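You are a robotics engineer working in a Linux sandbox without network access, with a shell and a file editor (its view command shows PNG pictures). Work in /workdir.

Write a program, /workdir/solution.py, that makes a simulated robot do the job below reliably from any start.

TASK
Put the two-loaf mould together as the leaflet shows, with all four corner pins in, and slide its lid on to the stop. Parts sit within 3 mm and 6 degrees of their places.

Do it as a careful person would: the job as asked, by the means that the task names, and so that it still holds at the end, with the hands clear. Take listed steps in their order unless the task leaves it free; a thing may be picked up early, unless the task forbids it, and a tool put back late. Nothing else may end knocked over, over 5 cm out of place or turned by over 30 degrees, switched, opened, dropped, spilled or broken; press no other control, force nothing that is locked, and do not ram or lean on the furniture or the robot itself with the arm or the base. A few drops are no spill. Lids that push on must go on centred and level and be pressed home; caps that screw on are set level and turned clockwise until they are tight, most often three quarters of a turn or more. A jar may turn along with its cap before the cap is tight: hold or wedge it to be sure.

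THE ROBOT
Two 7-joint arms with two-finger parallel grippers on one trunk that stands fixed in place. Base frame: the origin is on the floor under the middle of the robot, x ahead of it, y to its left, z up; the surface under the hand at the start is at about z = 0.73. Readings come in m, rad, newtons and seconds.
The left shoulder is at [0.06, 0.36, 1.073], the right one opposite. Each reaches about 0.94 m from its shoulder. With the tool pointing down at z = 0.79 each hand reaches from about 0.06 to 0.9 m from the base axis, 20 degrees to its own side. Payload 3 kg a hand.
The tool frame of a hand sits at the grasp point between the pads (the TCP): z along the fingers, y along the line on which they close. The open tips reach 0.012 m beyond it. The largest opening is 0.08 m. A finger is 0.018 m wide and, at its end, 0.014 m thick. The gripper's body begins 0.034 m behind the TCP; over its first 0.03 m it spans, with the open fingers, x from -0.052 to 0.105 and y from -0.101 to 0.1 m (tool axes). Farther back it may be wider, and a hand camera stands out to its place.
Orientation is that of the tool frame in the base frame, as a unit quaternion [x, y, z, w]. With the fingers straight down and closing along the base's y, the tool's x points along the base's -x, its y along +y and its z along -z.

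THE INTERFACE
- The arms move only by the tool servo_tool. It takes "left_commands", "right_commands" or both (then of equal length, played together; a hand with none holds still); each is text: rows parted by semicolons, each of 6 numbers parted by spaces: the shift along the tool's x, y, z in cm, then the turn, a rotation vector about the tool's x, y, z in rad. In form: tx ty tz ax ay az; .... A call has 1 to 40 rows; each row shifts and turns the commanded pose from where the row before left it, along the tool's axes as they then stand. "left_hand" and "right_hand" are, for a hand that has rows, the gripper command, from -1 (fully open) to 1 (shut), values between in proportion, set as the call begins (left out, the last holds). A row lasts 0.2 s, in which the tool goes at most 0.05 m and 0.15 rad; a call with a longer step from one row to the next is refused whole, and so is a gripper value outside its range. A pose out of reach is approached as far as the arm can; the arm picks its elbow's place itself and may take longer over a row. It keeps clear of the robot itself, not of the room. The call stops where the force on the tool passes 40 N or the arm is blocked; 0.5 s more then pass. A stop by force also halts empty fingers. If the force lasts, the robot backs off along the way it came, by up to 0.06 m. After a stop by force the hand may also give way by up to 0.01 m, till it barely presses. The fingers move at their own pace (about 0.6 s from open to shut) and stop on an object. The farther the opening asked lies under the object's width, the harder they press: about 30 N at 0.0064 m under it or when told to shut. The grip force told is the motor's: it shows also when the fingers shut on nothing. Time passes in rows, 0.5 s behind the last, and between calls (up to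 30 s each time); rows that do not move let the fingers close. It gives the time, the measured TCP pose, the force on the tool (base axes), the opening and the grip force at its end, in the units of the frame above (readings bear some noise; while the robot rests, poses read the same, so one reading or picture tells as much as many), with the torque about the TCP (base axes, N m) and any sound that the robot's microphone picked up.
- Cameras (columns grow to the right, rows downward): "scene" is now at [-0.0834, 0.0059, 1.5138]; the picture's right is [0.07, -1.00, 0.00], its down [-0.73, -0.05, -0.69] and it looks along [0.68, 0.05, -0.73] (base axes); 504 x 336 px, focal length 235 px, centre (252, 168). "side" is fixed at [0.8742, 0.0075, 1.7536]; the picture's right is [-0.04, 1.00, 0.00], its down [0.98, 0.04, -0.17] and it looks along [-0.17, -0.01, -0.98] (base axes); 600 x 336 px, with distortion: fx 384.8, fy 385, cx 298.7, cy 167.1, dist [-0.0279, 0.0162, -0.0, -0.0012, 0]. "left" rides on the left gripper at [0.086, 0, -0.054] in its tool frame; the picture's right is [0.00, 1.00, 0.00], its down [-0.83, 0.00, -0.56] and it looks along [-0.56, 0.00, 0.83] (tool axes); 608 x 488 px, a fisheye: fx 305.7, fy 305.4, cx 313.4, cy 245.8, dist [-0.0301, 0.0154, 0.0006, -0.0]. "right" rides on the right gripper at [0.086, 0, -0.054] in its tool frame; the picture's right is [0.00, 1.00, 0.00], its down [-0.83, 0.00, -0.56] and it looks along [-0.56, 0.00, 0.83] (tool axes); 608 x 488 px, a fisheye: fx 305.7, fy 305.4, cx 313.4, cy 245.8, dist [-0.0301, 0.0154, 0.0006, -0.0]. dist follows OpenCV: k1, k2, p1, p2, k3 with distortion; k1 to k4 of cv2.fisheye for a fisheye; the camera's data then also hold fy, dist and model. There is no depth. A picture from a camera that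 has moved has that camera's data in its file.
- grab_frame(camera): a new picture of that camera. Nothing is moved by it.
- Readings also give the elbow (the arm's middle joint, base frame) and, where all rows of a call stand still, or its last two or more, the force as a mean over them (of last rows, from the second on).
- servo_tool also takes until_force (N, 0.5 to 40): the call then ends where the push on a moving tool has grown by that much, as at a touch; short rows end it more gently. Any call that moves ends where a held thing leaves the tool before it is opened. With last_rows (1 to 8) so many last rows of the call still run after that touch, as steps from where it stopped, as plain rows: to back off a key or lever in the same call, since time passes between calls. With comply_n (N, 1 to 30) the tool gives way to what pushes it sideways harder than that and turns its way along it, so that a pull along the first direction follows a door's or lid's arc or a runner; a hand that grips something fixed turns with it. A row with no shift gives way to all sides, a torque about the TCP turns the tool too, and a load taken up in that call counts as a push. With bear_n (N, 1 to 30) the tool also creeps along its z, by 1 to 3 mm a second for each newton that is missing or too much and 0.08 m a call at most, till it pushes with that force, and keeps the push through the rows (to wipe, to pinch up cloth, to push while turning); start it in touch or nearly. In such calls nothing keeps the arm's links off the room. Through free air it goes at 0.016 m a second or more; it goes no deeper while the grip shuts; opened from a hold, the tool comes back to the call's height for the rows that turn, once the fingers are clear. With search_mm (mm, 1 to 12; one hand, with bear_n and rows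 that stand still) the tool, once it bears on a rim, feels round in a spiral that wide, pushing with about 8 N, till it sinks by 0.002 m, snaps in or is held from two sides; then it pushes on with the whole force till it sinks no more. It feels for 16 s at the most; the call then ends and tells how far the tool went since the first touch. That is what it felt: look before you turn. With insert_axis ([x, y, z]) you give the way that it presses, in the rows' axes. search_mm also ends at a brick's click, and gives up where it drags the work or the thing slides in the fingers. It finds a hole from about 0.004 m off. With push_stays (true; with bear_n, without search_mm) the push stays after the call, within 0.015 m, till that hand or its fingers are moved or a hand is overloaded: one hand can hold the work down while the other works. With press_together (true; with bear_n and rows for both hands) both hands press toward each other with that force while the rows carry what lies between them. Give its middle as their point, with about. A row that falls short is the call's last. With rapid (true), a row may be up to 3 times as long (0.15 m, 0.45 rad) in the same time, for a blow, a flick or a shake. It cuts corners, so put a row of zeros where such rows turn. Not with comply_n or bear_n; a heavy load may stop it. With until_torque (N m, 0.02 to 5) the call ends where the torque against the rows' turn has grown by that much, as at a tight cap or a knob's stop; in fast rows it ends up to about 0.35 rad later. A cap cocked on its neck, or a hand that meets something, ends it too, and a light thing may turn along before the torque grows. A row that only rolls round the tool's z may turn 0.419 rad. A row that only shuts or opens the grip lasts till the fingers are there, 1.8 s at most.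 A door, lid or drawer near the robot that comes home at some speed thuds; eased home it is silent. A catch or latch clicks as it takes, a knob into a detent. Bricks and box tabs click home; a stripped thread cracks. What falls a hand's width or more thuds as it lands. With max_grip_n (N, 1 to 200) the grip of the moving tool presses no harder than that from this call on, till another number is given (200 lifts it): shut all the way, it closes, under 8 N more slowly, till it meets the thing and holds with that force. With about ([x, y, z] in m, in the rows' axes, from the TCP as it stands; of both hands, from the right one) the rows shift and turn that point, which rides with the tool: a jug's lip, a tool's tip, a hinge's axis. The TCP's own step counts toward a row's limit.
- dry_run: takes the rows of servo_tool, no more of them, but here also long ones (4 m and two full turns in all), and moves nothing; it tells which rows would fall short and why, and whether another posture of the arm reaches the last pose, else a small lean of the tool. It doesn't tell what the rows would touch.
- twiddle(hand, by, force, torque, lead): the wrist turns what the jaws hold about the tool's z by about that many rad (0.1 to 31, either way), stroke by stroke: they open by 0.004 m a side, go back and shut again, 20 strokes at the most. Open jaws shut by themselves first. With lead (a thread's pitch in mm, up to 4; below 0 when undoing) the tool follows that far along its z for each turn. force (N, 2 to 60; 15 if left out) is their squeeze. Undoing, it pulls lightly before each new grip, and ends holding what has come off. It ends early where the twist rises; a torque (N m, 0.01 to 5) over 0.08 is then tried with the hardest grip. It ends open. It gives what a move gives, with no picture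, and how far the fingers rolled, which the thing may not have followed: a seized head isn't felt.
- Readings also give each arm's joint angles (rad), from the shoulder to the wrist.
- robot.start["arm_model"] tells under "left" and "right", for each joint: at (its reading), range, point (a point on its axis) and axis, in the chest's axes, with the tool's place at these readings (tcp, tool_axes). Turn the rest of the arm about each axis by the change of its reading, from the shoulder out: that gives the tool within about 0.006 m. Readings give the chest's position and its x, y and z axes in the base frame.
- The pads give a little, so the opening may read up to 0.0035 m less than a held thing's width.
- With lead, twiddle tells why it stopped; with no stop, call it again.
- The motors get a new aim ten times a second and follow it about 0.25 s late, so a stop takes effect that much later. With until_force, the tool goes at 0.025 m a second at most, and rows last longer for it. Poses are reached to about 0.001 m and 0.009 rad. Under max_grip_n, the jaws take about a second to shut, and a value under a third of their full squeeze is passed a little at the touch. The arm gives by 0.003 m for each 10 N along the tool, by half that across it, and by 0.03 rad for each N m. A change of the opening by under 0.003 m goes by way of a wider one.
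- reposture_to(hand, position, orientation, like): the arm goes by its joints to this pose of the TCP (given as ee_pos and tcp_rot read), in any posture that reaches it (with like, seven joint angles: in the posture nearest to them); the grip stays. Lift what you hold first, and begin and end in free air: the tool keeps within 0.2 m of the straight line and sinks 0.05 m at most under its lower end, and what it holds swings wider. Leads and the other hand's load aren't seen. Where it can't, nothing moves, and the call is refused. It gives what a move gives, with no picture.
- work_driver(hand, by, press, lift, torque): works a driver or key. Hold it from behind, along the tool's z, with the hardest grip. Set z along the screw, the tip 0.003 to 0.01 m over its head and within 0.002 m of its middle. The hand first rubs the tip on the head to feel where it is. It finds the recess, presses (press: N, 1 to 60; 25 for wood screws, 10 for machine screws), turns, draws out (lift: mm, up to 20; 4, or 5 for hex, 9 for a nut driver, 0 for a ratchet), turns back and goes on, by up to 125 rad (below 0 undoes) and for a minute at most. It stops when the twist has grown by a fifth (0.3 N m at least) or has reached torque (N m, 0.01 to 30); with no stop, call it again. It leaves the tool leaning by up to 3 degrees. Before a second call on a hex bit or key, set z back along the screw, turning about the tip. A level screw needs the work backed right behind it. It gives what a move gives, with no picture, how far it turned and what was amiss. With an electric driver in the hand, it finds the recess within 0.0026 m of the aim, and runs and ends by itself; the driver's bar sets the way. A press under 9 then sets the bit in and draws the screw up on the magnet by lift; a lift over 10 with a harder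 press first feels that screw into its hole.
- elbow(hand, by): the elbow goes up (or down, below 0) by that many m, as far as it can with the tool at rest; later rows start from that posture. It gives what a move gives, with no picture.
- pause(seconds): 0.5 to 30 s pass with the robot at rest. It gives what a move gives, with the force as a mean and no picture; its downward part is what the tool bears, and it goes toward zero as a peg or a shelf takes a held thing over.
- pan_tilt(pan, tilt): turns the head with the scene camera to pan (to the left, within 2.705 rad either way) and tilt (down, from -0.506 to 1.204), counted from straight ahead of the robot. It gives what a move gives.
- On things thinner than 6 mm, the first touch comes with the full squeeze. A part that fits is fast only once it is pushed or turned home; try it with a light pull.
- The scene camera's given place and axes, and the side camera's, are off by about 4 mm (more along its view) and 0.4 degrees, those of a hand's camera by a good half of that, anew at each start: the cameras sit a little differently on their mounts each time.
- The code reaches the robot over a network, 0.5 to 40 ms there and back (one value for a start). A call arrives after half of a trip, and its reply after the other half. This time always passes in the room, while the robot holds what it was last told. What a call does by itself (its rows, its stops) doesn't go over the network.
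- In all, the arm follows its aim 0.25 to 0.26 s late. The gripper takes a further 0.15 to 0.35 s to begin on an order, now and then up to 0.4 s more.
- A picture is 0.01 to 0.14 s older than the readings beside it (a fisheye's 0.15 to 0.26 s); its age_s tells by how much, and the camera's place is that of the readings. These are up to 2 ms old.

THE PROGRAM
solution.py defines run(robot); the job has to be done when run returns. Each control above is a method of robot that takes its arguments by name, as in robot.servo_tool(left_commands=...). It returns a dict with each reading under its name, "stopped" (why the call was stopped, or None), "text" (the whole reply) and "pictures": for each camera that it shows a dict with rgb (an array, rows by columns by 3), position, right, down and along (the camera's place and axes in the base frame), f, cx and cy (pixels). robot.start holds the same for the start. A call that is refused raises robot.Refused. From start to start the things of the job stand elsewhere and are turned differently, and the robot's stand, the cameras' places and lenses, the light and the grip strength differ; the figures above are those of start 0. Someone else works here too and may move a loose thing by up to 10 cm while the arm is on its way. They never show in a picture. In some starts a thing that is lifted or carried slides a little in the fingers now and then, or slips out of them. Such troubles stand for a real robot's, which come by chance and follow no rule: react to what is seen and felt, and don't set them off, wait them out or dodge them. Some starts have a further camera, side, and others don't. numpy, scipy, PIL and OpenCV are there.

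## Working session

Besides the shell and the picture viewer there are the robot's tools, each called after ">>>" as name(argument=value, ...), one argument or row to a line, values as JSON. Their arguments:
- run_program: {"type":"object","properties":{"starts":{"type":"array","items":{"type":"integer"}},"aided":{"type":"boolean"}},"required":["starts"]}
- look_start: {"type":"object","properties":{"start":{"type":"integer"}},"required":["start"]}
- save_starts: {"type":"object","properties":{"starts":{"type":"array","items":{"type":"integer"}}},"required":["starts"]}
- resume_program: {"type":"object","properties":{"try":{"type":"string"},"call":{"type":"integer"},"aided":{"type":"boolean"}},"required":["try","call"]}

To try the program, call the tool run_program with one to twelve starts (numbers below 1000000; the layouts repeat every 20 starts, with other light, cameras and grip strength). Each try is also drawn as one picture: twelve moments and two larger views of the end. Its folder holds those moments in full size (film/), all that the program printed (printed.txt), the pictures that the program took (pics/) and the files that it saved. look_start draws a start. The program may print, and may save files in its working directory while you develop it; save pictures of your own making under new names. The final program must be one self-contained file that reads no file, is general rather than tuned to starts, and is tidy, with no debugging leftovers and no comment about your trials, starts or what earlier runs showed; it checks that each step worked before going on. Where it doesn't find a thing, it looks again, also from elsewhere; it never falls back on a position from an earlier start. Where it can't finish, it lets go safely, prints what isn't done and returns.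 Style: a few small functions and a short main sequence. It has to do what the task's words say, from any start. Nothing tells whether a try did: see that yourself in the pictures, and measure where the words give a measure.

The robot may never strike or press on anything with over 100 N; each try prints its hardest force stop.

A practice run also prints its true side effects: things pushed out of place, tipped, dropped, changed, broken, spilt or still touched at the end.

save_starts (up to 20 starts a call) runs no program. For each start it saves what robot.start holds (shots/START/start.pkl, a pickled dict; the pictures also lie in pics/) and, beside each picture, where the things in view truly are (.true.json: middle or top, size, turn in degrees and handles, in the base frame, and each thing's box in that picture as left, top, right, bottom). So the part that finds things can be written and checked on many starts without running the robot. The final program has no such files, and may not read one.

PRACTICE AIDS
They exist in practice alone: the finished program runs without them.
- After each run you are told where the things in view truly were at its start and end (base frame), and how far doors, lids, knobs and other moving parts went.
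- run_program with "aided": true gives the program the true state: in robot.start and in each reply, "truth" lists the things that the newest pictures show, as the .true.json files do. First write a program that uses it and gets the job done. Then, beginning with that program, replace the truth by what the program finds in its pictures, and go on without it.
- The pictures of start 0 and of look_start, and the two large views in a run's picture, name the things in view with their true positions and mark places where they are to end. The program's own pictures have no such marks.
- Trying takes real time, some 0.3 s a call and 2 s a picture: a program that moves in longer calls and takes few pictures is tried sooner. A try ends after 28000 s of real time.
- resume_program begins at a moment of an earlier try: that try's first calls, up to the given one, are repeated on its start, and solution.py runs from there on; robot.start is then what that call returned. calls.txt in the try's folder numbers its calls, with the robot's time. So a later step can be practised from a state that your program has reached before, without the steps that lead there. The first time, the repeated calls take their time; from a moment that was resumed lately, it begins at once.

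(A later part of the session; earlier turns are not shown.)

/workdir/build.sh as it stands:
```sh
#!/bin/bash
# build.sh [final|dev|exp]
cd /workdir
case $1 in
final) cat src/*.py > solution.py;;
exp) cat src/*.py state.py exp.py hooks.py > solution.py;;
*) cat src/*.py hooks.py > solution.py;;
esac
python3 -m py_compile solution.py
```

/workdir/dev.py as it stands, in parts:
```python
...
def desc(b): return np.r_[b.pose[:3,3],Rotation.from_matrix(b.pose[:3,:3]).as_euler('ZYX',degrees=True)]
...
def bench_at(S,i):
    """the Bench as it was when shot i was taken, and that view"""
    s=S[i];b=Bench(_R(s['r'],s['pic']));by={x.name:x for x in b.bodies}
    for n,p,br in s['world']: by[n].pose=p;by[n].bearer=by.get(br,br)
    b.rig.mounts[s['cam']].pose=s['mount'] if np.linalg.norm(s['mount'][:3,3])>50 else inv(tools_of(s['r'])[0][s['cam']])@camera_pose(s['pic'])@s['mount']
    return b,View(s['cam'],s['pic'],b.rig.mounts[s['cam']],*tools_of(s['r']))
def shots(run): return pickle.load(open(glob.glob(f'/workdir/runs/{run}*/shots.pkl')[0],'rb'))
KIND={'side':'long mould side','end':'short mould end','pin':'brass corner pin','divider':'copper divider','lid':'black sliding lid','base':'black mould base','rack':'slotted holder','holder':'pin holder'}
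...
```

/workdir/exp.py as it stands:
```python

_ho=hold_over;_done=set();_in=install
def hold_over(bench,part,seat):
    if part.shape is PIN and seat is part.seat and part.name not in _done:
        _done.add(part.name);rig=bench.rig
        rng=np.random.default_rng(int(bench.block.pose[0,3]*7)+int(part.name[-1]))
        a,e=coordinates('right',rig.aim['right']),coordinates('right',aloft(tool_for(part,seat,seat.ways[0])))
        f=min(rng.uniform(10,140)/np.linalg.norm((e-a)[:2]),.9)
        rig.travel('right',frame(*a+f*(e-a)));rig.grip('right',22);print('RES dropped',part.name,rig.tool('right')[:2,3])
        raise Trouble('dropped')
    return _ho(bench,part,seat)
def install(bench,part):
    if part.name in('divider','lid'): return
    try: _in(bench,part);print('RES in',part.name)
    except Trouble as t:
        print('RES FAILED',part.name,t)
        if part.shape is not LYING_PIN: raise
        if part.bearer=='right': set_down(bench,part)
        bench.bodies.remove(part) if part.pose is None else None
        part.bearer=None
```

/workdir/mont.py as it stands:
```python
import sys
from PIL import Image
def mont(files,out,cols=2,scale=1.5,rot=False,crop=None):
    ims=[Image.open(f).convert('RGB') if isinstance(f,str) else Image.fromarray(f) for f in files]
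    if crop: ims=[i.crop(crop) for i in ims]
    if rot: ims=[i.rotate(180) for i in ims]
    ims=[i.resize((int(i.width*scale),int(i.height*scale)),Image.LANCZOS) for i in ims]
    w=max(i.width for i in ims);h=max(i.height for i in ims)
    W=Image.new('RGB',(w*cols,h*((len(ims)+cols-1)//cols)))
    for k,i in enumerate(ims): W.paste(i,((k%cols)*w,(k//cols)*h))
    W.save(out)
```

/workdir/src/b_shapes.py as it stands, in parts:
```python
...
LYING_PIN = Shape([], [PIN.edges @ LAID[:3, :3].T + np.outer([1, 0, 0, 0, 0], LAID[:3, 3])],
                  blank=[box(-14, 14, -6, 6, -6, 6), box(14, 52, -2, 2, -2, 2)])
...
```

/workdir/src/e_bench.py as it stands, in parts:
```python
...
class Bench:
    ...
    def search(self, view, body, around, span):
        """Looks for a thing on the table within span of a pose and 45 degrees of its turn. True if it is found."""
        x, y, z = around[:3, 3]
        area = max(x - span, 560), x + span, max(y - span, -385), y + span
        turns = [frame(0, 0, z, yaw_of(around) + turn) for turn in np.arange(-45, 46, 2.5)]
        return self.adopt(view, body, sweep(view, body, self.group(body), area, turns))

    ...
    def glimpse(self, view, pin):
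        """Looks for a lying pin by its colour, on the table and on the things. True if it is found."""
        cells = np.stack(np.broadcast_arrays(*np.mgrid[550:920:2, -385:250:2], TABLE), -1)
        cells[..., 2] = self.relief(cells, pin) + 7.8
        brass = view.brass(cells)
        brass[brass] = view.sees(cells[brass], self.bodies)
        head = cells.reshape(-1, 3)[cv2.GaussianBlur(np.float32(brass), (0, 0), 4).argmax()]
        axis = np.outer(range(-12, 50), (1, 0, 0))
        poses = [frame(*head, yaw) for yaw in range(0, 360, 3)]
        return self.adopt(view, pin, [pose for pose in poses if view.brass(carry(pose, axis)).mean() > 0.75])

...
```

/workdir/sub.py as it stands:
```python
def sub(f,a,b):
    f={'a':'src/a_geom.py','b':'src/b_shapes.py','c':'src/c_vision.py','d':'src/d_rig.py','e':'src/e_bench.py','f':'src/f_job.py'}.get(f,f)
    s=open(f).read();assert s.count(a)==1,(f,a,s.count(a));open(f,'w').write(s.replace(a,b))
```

```bash
cd /workdir && sed -n 310,430p runs/024_start1/printed.txt | cut -c1-190 | grep -v 'refine pin 1 0\.[0-4]'; echo -----; sed -n 470,548p runs/024_start3/printed.txt | cut -c1-190
```

```text
  shot 24 right #163
    refine pin 1 0.61 [ 1.81  0.61  0.    0.    0.   -0.96] -> [ 554.53 -212.21 -159.96]
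    refine pin 1 0.55 [ 1.72  0.78  0.    0.    0.   -0.88] -> [ 554.75 -212.41 -156.88]
    refine pin 1 0.61 [ 2.01  0.79  0.    0.    0.   -1.62] -> [ 554.57 -212.62 -154.62]
  RES room 15.6 [0. 0. 0.]
  #164 t283/410 r [554.0 -212.0 910.5 200.2 0.0 -0.1] e[-0.5 0.2 0.5|0.1 0.0 -0.1] F[0.0 -0.3 -1.1] T[-0.01 0.02 -0.01] w23.5 g0 
  #165 t288/414 r [554.1 -212.6 803.3 200.0 0.0 -0.1] e[-0.4 -0.4 0.5|-0.0 0.0 -0.1] F[-0.1 0.2 0.2] T[-0.01 0.03 -0.01] w23.5 g0 
  shot 25 right #167
    refine pin 1 0.52 [ 1.49 -0.43  0.    0.    0.    3.05] -> [ 552.98 -212.32 -156.91]
  #168 t296/422 r [518.9 -211.7 980.6 -0.1 -0.2 -0.1] e[-1.1 0.5 0.6|-0.1 -0.2 -0.1] F[0.3 -0.4 -0.3] T[0.02 -0.01 0.01] w23.5 g0 
  shot 26 right #170
    refine pin 1 0.59 [-1.43 -5.65  0.    0.    0.    2.28] -> [ 654.67 -178.42  179.82]
    refine pin 1 0.52 [-2.34 -1.74  0.    0.    0.    1.6 ] -> [ 652.18 -179.06 -173.36]
    refine pin 1 0.51 [-0.15 -2.29  0.    0.    0.   -3.12] -> [ 656.54 -184.77  166.92]
    refine pin 1 0.56 [ 0.07 -2.63  0.    0.    0.    0.7 ] -> [ 670.59 -178.4  -171.76]
  #171 t303/430 r [655.6 -178.4 910.0 180.0 -0.3 -0.2] e[0.9 0.0 0.0|0.2 -0.3 -0.2] F[0.1 0.1 0.5] T[0.00 0.00 -0.02] w23.5 g0 
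  #172 t308/435 r [655.0 -179.0 801.7 179.7 0.1 0.1] e[0.3 -0.6 -1.1|-0.2 0.1 0.1] F[0.3 -0.5 0.1] T[-0.02 0.02 0.00] w23.5 g0 
  shot 27 right #174
      TRUE short mould end [ 631. -161.  776.] yaw 0.0 tilt 3
    refine pin 1 0.50 [-2.12 -1.94  0.    0.    0.    1.14] -> [ 656.8  -176.49 -179.04]
  #175 t311/447 r [655.9 -179.4 789.0 180.1 0.0 -0.1] e[-0.9 -2.9 16.2|-0.8 0.0 -0.1] F[-0.1 -2.5 1.4] T[0.12 -0.01 -0.03] w23.1 g0 stopped in row 5 (right hand): touch
  !TROUBLE the fingers met something on their way to the pin 1
== recover pin 1
  #176 t312/449 r [656.0 -179.2 789.0 180.1 0.0 -0.1] e[0.1 0.2 0.0|0.0 0.0 0.0] F[-2.1 -3.0 4.9] T[0.07 0.09 -0.06] w23.0 g0 
  #177 t313/454 r [655.9 -178.2 828.9 180.2 0.1 0.1] e[0.0 1.2 -0.1|0.1 0.1 0.2] F[-0.6 -0.7 -0.2] T[-0.02 -0.02 -0.01] w23.3 g0 
  #178 t318/458 r [673.6 -304.5 980.8 -0.2 -0.2 -0.1] e[0.2 1.1 0.8|-0.2 -0.2 -0.1] F[0.1 -0.2 0.2] T[-0.02 -0.03 0.06] w23.3 g0 
  shot 28 right #180
  #181 t322/463 r [601.1 -236.6 980.5 0.2 0.1 -0.3] e[-2.3 -1.0 0.5|0.2 0.1 -0.3] F[-0.1 -0.1 1.0] T[0.03 -0.01 -0.02] w23.3 g0 
  shot 29 right #183
    refine pin 1 0.61 [ 0.9   1.41  0.    0.    0.   -0.73] -> [ 553.66 -212.64 -159.73]
    refine pin 1 0.61 [ 1.    1.43  0.    0.    0.   -3.79] -> [ 553.66 -212.71 -159.79]
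    refine pin 1 0.55 [ 1.46  1.73  0.    0.    0.   -1.6 ] -> [ 553.48 -213.2  -154.6 ]
    refine pin 1 0.61 [ 1.52  1.62  0.    0.    0.   -4.55] -> [ 553.49 -213.16 -154.55]
  RES room 15.6 [ 0.  0. -0.]
  #184 t329/471 r [555.0 -212.5 909.3 200.4 0.1 -0.3] e[1.3 0.1 -0.7|0.1 0.1 -0.3] F[0.4 0.2 -1.1] T[0.00 -0.03 -0.01] w23.3 g0 
  #185 t334/476 r [553.9 -212.8 804.5 200.1 0.0 -0.2] e[0.2 -0.2 1.7|-0.1 0.0 -0.2] F[-0.1 -0.4 -0.5] T[-0.03 -0.02 0.01] w23.3 g0 
  shot 30 right #187
  #188 t342/484 r [519.2 -212.8 981.6 -0.3 -0.2 -0.1] e[-0.8 -0.2 1.6|-0.3 -0.2 -0.1] F[0.1 0.3 0.0] T[-0.01 0.03 0.03] w23.3 g0 
  shot 31 right #190
    refine pin 1 0.56 [-3.36  1.75  0.    0.    0.    4.33] -> [ 764.02 -270.3   174.61]
  #191 t349/492 r [764.5 -269.2 909.2 175.1 -0.2 0.1] e[0.5 1.1 -0.8|0.5 -0.2 0.1] F[0.3 -0.1 -0.1] T[-0.03 -0.03 0.01] w23.3 g0 
  #192 t354/497 r [764.4 -269.4 803.5 174.5 -0.0 -0.2] e[0.4 0.9 0.7|-0.1 -0.0 -0.2] F[-0.3 -0.1 -0.1] T[0.02 -0.01 0.00] w23.3 g0 
  shot 32 right #194
  #195 t361/505 r [693.6 -270.0 980.2 -0.6 -0.2 0.2] e[-0.4 0.3 0.2|-0.6 -0.2 0.2] F[-0.4 0.3 -0.8] T[-0.01 0.03 0.00] w23.3 g0 
  shot 33 right #197
  #198 t364/510 r [624.2 -201.3 980.3 0.1 0.1 0.2] e[0.2 -1.0 0.3|0.1 0.1 0.2] F[0.2 -0.5 0.1] T[0.00 0.05 0.02] w23.3 g0 
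  shot 34 right #200
    refine pin 1 0.57 [-2.79 -2.01  0.    0.    0.    3.22] -> [ 661.72 -178.89 -174.68]
  #201 t371/518 r [661.2 -177.8 909.0 185.4 -0.0 0.5] e[-0.5 1.1 -1.0|0.1 -0.0 0.5] F[-1.5 0.0 -0.9] T[0.01 -0.02 -0.01] w23.3 g0 
  #202 t375/524 r [662.0 -177.0 827.7 185.2 0.0 -0.2] e[0.3 1.9 24.9|-0.2 0.0 -0.2] F[-1.1 -0.6 0.7] T[0.03 -0.02 0.02] w23.3 g0 stopped in row 20 (right hand): touch
  !TROUBLE the right hand was stopped on its way
== recover pin 1
  #203 t376/529 r [662.0 -177.4 827.7 185.2 0.0 -0.1] e[0.0 -0.4 0.0|0.0 -0.0 0.1] F[-0.7 1.2 0.7] T[0.01 -0.02 0.02] w23.3 g1 
  #204 t378/532 r [661.4 -178.0 867.5 185.2 0.0 0.0] e[-0.6 -1.0 -0.2|0.0 -0.0 0.2] F[-0.3 0.0 -0.4] T[0.03 0.00 0.01] w23.3 g0 
  #205 t383/537 r [673.9 -305.5 977.6 0.1 -0.0 0.3] e[0.5 0.1 -2.4|0.1 -0.0 0.3] F[0.1 0.5 -1.1] T[0.00 0.01 -0.03] w23.3 g0 
  shot 35 right #207
  #208 t386/541 r [602.4 -235.9 981.3 0.1 0.0 -0.2] e[-1.0 -0.3 1.3|0.1 0.0 -0.2] F[0.8 0.0 0.8] T[0.00 -0.03 0.03] w23.3 g0 
  shot 36 right #210
    refine pin 1 0.55 [1.78 0.74 0.   0.   0.   2.22] -> [ 554.61 -212.33 -156.78]
    refine pin 1 0.55 [ 1.81  0.64  0.    0.    0.   -0.72] -> [ 554.6  -212.32 -156.72]
    refine pin 1 0.52 [-0.04  0.87  0.    0.    0.   -1.58] -> [ 556.43 -211.76 -154.58]
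  #211 t389/546 r [603.4 -376.5 980.7 0.2 0.0 0.0] e[-0.0 -0.9 0.7|0.2 0.0 0.0] F[-0.2 0.1 0.4] T[-0.04 -0.02 -0.01] w23.3 g0 
  shot 37 right #213
    refine pin 1 0.55 [2.53 0.24 0.   0.   0.   1.69] -> [ 553.67 -212.01 -160.31]
    refine pin 1 0.52 [-0.31  0.14  0.    0.    0.   -1.24] -> [ 556.34 -211.02 -160.24]
    refine pin 1 0.55 [-3.22  0.74  0.    0.    0.   -2.45] -> [ 559.2  -210.2  -155.45]
  #214 t393/552 r [563.7 -47.0 979.6 -0.1 0.1 -0.2] e[2.7 1.8 -0.4|-0.1 0.1 -0.2] F[-0.2 -1.3 -0.2] T[0.05 0.03 -0.01] w23.3 g0 
  shot 38 right #216
    refine pin 1 0.52 [-1.22  1.36  0.    0.    0.   -3.03] -> [ 557.67 -211.75 -159.03]
    refine pin 1 0.81 [-5.29  1.75  0.    0.    0.   -5.82] -> [ 561.51 -210.16 -158.82]
    refine pin 1 0.68 [-6.49 -1.4   0.    0.    0.    1.06] -> [ 560.92 -206.54 -148.94]
  RES room 15.6 [-0.  0.  0.]
  #217 t401/560 r [561.1 -210.2 908.5 201.4 0.0 -0.2] e[-0.4 -0.0 -1.5|0.3 0.0 -0.2] F[0.0 0.3 -0.6] T[-0.01 0.01 -0.01] w23.3 g0 
  #218 t406/564 r [560.6 -210.2 803.0 200.7 0.2 -0.1] e[-0.9 -0.0 0.2|-0.4 0.2 -0.1] F[0.7 -0.3 0.3] T[0.03 0.00 0.01] w23.3 g0 
  shot 39 right #220
    refine pin 1 0.76 [ 0.16 -1.24  0.    0.    0.    1.88] -> [ 560.91 -209.06 -156.95]
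  #221 t409/569 r [560.6 -208.7 772.1 202.3 0.1 -0.1] e[-0.3 0.4 -0.7|-0.8 0.1 -0.1] F[0.1 0.4 0.0] T[-0.01 0.01 0.01] w23.3 g0 
  #222 t410/569 r [560.5 -208.8 773.2 202.8 0.0 -0.1] e[-0.4 0.3 0.4|-0.2 0.0 -0.1] F[-0.3 0.1 -0.1] T[0.04 0.02 0.05] w23.3 g0 
  #223 t412/571 r [560.4 -208.3 742.7 202.8 0.0 -0.1] e[-0.5 0.8 -0.1|-0.2 0.0 -0.1] F[-0.1 -0.3 -0.6] T[-0.01 0.01 0.02] w23.3 g0 
  #224 t413/573 r [560.3 -208.3 742.9 203.3 0.1 -0.1] e[-0.6 0.8 0.1|0.3 0.1 -0.1] F[0.6 -0.2 -0.6] T[0.00 0.02 -0.02] w14.7 g35 
  #225 t416/578 r [560.4 -208.7 909.4 203.3 0.1 -0.1] e[-0.5 0.4 -0.6|0.3 0.1 -0.1] F[0.8 0.9 -0.2] T[0.03 -0.01 -0.03] w14.7 g35 
  #226 t418/581 r [673.7 -284.5 909.0 163.7 0.1 -0.0] e[0.2 0.2 -1.0|0.3 0.1 -0.0] F[0.5 0.0 0.5] T[0.00 -0.02 -0.01] w14.7 g35 
  #227 t421/585 r [672.6 -284.9 848.2 163.3 0.0 0.0] e[-0.9 -0.2 0.6|-0.1 0.0 0.0] F[-0.1 -0.7 0.3] T[0.02 -0.04 -0.01] w14.7 g35 
  #228 t422/586 r [672.6 -284.8 848.3 163.3 0.0 0.0] e[-0.9 -0.1 0.7|-0.1 0.0 0.0] F[0.2 -0.8 -0.5] T[-0.02 -0.01 0.00] w14.7 g36 
  shot 40 right #230
      TRUE brass corner pin [ 657. -280.  844.] yaw 73.0 tilt 90
    refine pin holder 0.95 [-0.22  1.08  0.    0.    0.   -0.08] -> [ 743.54 -304.47  -16.67]
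    refine pin 1 0.90 [ 0.2  -0.11  0.05 -0.    0.   -0.19] -> 
-----
  shot 38 right #259
    refine pin 2 0.81 [-0.88  1.01  0.    0.    0.   -0.22] -> [ 675.37 -214.19  110.78]
    refine pin 2 0.81 [-0.52  1.01  0.    0.    0.   -3.22] -> [ 675.29 -213.89  110.78]
    refine pin 2 0.79 [-0.83  1.1   0.    0.    0.   -6.17] -> [ 675.4  -214.24  110.83]
  RES room 15.6 [ 0. -0. -0.]
  #260 t450/631 r [675.8 -212.7 911.5 111.1 0.3 -0.4] e[0.4 1.5 1.5|0.3 0.3 -0.4] F[-0.1 0.1 0.7] T[0.03 0.05 0.00] w23.3 g0 
  #261 t455/635 r [674.4 -214.5 803.8 110.9 0.1 0.3] e[-1.0 -0.3 1.0|0.2 0.1 0.3] F[-0.3 0.0 0.0] T[0.04 -0.02 0.00] w23.3 g0 
  shot 39 right #263
    refine pin 2 0.40 [0.54 0.01 0.   0.   0.   1.8 ] -> [ 675.17 -213.69  112.58]
    refine pin 2 0.39 [ 2.21 -0.68  0.    0.    0.   -0.11] -> [ 670.66 -205.9   115.66]
    refine pin 2 0.03 [ 1.2  -1.99  0.    0.    0.   -0.1 ] -> [ 697.12 -126.23   83.18]
    refine pin 2 0.03 [ 0.24 -0.11  0.    0.    0.   -0.  ] -> [ 701.11 -117.95   88.28]
    refine pin 2 0.09 [ 8.82 -0.41  0.    0.    0.    0.01] -> [ 694.57 -112.74   75.79]
  #264 t461/643 r [604.6 -212.8 981.4 -0.3 0.3 -0.2] e[-0.8 1.4 1.4|-0.3 0.3 -0.2] F[0.7 -1.0 1.1] T[0.05 -0.01 0.00] w23.3 g0 
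  shot 40 right #266
    refine pin 2 0.53 [ 0.66 -4.39  0.    0.    0.    3.18] -> [582.35  14.91  96.46]
    refine pin 2 0.40 [ 1.99 -1.5   0.    0.    0.    4.91] -> [582.48 -49.99  95.69]
    refine pin 2 0.47 [-3.74 -1.07  0.    0.    0.    0.77] -> [582.44   1.39  96.55]
    refine pin 2 0.33 [ 2.01 -2.41  0.    0.    0.   -0.78] -> [574.55  -5.18  85.  ]
  #267 t464/647 r [534.6 -144.6 980.3 0.2 -0.1 0.1] e[-0.8 -0.4 0.3|0.2 -0.1 0.1] F[0.5 0.6 -0.6] T[0.03 0.02 0.01] w23.3 g0 
  shot 41 right #269
    refine pin 2 0.41 [ 0.56 -0.15  0.    0.    0.    0.29] -> [569.17  14.55  88.57]
    refine pin 2 0.37 [ 3.6  -3.09  0.    0.    0.    3.37] -> [580.88  17.78  96.65]
    refine pin 2 0.33 [ 0.54 -0.05  0.    0.    0.    0.1 ] -> [569.16  14.51  78.38]
    refine pin 2 0.15 [ 1.71 -3.35  0.    0.    0.    0.1 ] -> [580.87   1.44 103.38]
  #270 t468/652 r [537.0 -287.1 979.4 0.3 -0.2 0.3] e[1.6 -2.9 -0.6|0.3 -0.2 0.3] F[0.0 0.3 0.2] T[-0.01 0.01 -0.02] w23.3 g0 
  shot 42 right #272
    refine pin 2 0.33 [ 0.13 -3.04  0.    0.    0.    3.35] -> [581.03   8.3   96.63]
    refine pin 2 0.57 [ 1.95 -3.74  0.    0.    0.    3.34] -> [575.87   6.67  89.12]
    refine pin 2 0.55 [10.43  3.39  0.    0.    0.    6.48] -> [581.85  15.76  89.75]
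    refine pin 2 0.43 [ 0.24 -0.4   0.    0.    0.   -3.41] -> [581.34   5.31  97.37]
  #273 t473/658 r [576.4 10.2 910.1 89.0 0.3 0.2] e[0.5 3.5 0.1|-0.1 0.3 0.2] F[0.4 0.9 0.2] T[0.01 0.00 -0.03] w23.3 g0 
  #274 t477/664 r [577.2 5.6 828.2 88.9 0.2 0.1] e[1.3 -1.1 25.4|-0.3 0.2 0.1] F[-0.5 0.1 -0.3] T[-0.02 -0.03 -0.01] w23.3 g0 stopped in row 19 (right hand): touch
  !TROUBLE the right hand was stopped on its way
== recover pin 2
  #275 t478/667 r [577.2 5.6 828.3 88.9 0.2 0.2] e[0.0 0.0 0.1|0.0 -0.1 0.1] F[0.2 0.4 0.6] T[-0.02 0.00 0.01] w23.3 g0 
  #276 t479/668 r [576.2 5.5 869.1 88.9 0.2 0.2] e[-1.0 -0.1 0.9|0.0 -0.1 0.1] F[0.5 0.7 0.8] T[-0.03 0.04 0.00] w23.3 g0 
  #277 t482/670 r [655.1 -294.7 980.0 -0.2 0.0 0.2] e[-0.1 2.5 0.0|-0.2 0.0 0.2] F[-0.3 0.6 -0.2] T[-0.01 0.02 0.01] w23.3 g0 
  shot 43 right #279
    refine pin 2 0.86 [-0.78  0.91  0.    0.    0.   -0.26] -> [ 675.43 -214.05  110.74]
    refine pin 2 0.84 [-0.77  0.94  0.    0.    0.   -3.21] -> [ 675.45 -214.08  110.79]
    refine pin 2 0.84 [-0.63  0.96  0.    0.    0.   -5.91] -> [ 675.43 -214.    111.09]
  RES room 15.6 [0. 0. 0.]
  #280 t487/676 r [675.7 -217.3 908.6 111.3 0.4 -0.0] e[0.3 -3.2 -1.4|0.6 0.4 -0.0] F[-0.2 -0.5 -0.2] T[0.00 -0.05 -0.01] w23.3 g0 
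  #281 t492/679 r [672.7 -212.9 802.8 110.6 -0.2 -0.1] e[-2.7 1.2 0.0|-0.1 -0.2 -0.1] F[0.5 -0.7 -0.4] T[0.01 -0.02 0.00] w23.3 g0 
  shot 44 right #283
    refine pin 2 0.44 [2.37 0.02 0.   0.   0.   1.54] -> [ 674.57 -211.84  112.27]
    refine pin 2 0.13 [-4.54 -0.7   0.    0.    0.    0.66] -> [ 698.36 -131.63   86.4 ]
    refine pin 2 0.12 [0.02 1.32 0.   0.   0.   1.37] -> [ 690.72 -123.76   79.61]
    refine pin 2 0.36 [ 2.57 -0.67  0.    0.    0.    2.95] -> [ 670.6  -205.43  116.19]
    refine pin 2 0.22 [2.07 5.75 0.   0.   0.   1.23] -> [ 695.23 -119.06   91.97]
  #284 t498/685 r [604.0 -213.4 980.2 -0.6 -0.2 0.3] e[-1.4 0.7 0.2|-0.6 -0.2 0.3] F[0.0 0.0 0.1] T[-0.01 -0.01 0.02] w23.3 g0 
  shot 45 right #286
    refine pin 2 0.50 [-4.19 -1.54  0.    0.    0.    2.74] -> [582.78 -11.09  95.98]
    refine pin 2 0.46 [ 2.72 -1.45  0.    0.    0.   -0.21] -> [582.17   7.85  95.52]
    refine pin 2 0.39 [-1.96 -0.43  0.    0.    0.   -3.77] -> [575.37  12.02  84.47]
    refine pin 2 0.39 [-1.35 -0.04  0.    0.    0.   -0.7 ] -> [574.94  -8.35  85.04]
  #287 t501/689 r [535.0 -144.0 980.1 -0.0 0.2 -0.2] e[-0.4 0.1 0.1|-0.0 0.2 -0.2] F[0.3 -0.9 -0.1] T[0.02 -0.02 -0.01] w23.3 g0 
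  shot 46 right #289
    refine pin 2 0.30 [ 2.29 -2.55  0.    0.    0.   -1.35] -> [574.62  16.21  86.89]
    refine pin 2 0.31 [-3.88 -2.87  0.    0.    0.    1.  ] -> [581.24  10.43  96.74]
    refine pin 2 0.46 [ 0.39 -1.87  0.    0.    0.    0.06] -> [570.9   14.09  80.8 ]
    refine pin 2 0.26 [-1.35 -2.8   0.    0.    0.   -1.48] -> [580.97  -7.93  96.76]
  #290 t506/693 r [536.6 -283.0 979.4 0.2 0.3 0.1] e[1.2 1.1 -0.6|0.2 0.3 0.1] F[0.4 0.3 -0.8] T[0.03 0.00 -0.02] w23.3 g0 
  shot 47 right #292
    refine pin 2 0.43 [ 4.98 -3.    0.    0.    0.    2.91] -> [580.71   4.14  96.15]
    refine pin 2 0.38 [ 0.12  0.56  0.    0.    0.   -1.49] -> [574.45  14.13  86.75]
    refine pin 2 0.50 [6.88 2.75 0.   0.   0.   6.39] -> [582.07  -2.84  89.63]
    refine pin 2 0.43 [ 0.78 -0.23  0.    0.    0.   -4.13] -> [581.08  -3.19  96.61]
  !TROUBLE the pin 2 was not found
== recover pin 2
  #293 t509/697 r [536.6 -284.1 979.4 0.2 0.3 0.1] e[0.0 -1.1 0.0|0.0 0.0 0.0] F[-0.2 0.3 0.1] T[0.01 -0.02 0.00] w23.3 g0 
  #294 t510/698 r [535.4 -283.2 1020.1 0.2 0.1 0.1] e[-1.2 -0.2 0.7|-0.0 -0.2 -0.0] F[0.5 0.0 -1.0] T[-0.03 0.00 0.00] w23.3 g0 
  #295 t511/699 r [654.9 -297.9 980.1 0.2 0.5 0.1] e[-0.3 -0.7 0.1|0.2 0.5 0.1] F[0.4 0.5 0.0] T[0.02 -0.03 0.00] w23.3 g0 
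  shot 48 right #297
    refine pin 2 0.75 [-1.02  0.77  0.    0.    0.   -0.69] -> [ 675.65 -214.23  110.31]
    refine pin 2 0.71 [-0.96  0.97  0.    0.    0.    0.32] -> [ 675.51 -214.27  114.32]
    refine pin 2 0.71 [-1.06  1.03  0.    0.    0.   -2.69] -> [ 675.57 -214.41  114.31]
  RES room 15.6 [0. 0. 0.]
```

```bash
cd /workdir && python3 - <<'E'
from sub import sub
sub('e', '''        x, y, z = around[:3, 3]
        area =''', '''        if body.shape is LYING_PIN:
            return self.glimpse(view, body)
        x, y, z = around[:3, 3]
        area =''')
sub('e','np.mgrid[550:920:2, -385:250:2]','np.mgrid[530:920:2, -400:250:2]')
E
cat > t.py <<'E'
from dev import *
for run,name,idx in (('024_start1','pin 1',[22,23,24,25,26,27,28,29,30,31,36,37,38,39]),('024_start3','pin 2',range(37,50))):
    S=shots(run)
    for i in idx:
        b,v=bench_at(S,i);p=[x for x in b.parts if x.name==name][0];p.shape=LYING_PIN;p.bearer=None;p.pose=None
        t=time.time();r=b.glimpse(v,p);print(run,i,r,desc(p) if r else '',round(time.time()-t,1))
E
python3 t.py
```

```text
024_start1 22 True [ 578.3  -247.51  737.8    16.04    0.      0.  ] 0.2
024_start1 23 True [ 578.65 -247.86  737.8    16.42    0.      0.  ] 0.2
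024_start1 24 False  0.1
024_start1 25 False  2.3
024_start1 26 True [ 612.05 -281.23  782.6   168.91    0.      0.  ] 0.3
024_start1 27 False  0.6
024_start1 28 False  0.3
024_start1 29 False  0.3
024_start1 30 False  0.3
024_start1 31 False  2.3
024_start1 36 True [ 625.63 -211.84  737.8     1.78    0.      0.  ] 0.3
024_start1 37 True [ 624.6  -212.52  737.8     1.65    0.      0.  ] 0.4Traceback (most recent call last):
  File "/workdir/t.py", line 6, in <module>
    t=time.time();r=b.glimpse(v,p);print(run,i,r,desc(p) if r else '',round(time.time()-t,1))
                    ~~~~~~~~~^^^^^
  File "/workdir/src/e_bench.py", line 170, in glimpse
    cells[..., 2] = self.relief(cells, pin) + 7.8
                    ~~~~~~~~~~~^^^^^^^^^^^^
  File "/workdir/src/e_bench.py", line 160, in relief
    pose = body.place()
  File "/workdir/src/c_vision.py", line 12, in place
    return (tools[self.bearer] if self.bearer in HANDS else self.bearer.place(tools)) @ self.pose
            ~~~~~^^^^^^^^^^^^^
TypeError: 'NoneType' object is not subscriptable
```

```bash
cd /workdir && sed -i "s#glob.glob(f'/workdir/runs/{run}\*/shots.pkl')\[0\]#sorted(glob.glob(f'/workdir/runs/{run}*/shots.pkl'),key=len)[0]#" dev.py && python3 t.py
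```

```text
024_start1 22 True [ 561.95 -209.52  737.8  -155.67    0.      0.  ] 0.5
024_start1 23 True [ 562.62 -208.82  737.8  -160.9     0.      0.  ] 0.5
024_start1 24 True [ 562.44 -209.06  737.8  -159.62    0.      0.  ] 0.5
024_start1 25 True [ 560.86 -208.95  737.8  -156.94    0.      0.  ] 0.5
024_start1 26 True [ 562.08 -209.48  737.8  -157.97    0.      0.  ] 0.5
024_start1 27 False  0.2
024_start1 28 True [ 563.26 -208.45  737.8  -160.98    0.      0.  ] 0.4
024_start1 29 True [ 561.92 -209.47  737.8  -154.86    0.      0.  ] 0.5
024_start1 30 True [ 561.12 -208.79  737.8  -157.11    0.      0.  ] 0.4
024_start1 31 True [ 562.63 -209.36  737.8  -158.3     0.      0.  ] 0.5
024_start1 36 True [ 562.73 -208.87  737.8  -154.86    0.      0.  ] 0.4
024_start1 37 True [ 562.41 -208.84  737.8  -155.49    0.      0.  ] 0.5
024_start1 38 True [ 561.63 -210.21  737.8  -159.14    0.      0.  ] 0.5
024_start1 39 True [ 560.89 -209.08  737.8  -156.96    0.      0.  ] 0.4
024_start3 37 True [ 676.63 -213.7   737.8   106.15    0.      0.  ] 0.6
024_start3 38 True [ 675.4  -214.25  737.8   110.79    0.      0.  ] 0.3
024_start3 39 True [ 673.4  -211.29  737.8   115.94    0.      0.  ] 0.3
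024_start3 40 True [ 675.59 -214.19  737.8   113.8     0.      0.  ] 0.3
024_start3 41 True [ 676.65 -215.21  737.8   111.08    0.      0.  ] 0.3
024_start3 42 True [ 676.77 -214.49  737.8   106.4     0.      0.  ] 0.3
024_start3 43 True [ 675.41 -213.94  737.8   110.67    0.      0.  ] 0.3
024_start3 44 True [ 673.35 -210.89  737.8   116.08    0.      0.  ] 0.3
024_start3 45 True [ 676.06 -214.92  737.8   119.86    0.      0.  ] 0.3
024_start3 46 True [ 676.77 -216.42  737.8   108.53    0.      0.  ] 0.3
024_start3 47 True [ 677.36 -215.42  737.8   106.25    0.      0.  ] 0.3
024_start3 48 True [ 675.65 -214.38  737.8   110.46    0.      0.  ] 0.3
024_start3 49 True [ 673.33 -210.75  737.8   115.75    0.      0.  ] 0.3
```

```bash
cd /workdir && ./build.sh dev && awk 'length>120{print FILENAME": "FNR}' src/*.py; cat res.py ev.sh
```

```text
# res.py RUN: last logged line per start
import glob,sys
for d in sorted(glob.glob(f'runs/{sys.argv[1]}*')):
    t=open(d+'/printed.txt').read()
    print(d[5:],[l[:100] for l in t.split('\n') if l.startswith(('Stopped','EXC'))])
#!/bin/bash
# ev.sh run: notable events per start
for d in runs/$1*; do echo "--- $d $(grep -c '^== install' $d/printed.txt) installs, $(grep '^  #' $d/printed.txt | tail -1 | cut -d' ' -f3,4)"; grep -n -E '!|EXC|Error|Trouble|Stopped:|sound|hear' $d/printed.txt | cut -c1-190 | head -${2:-14}; done
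```

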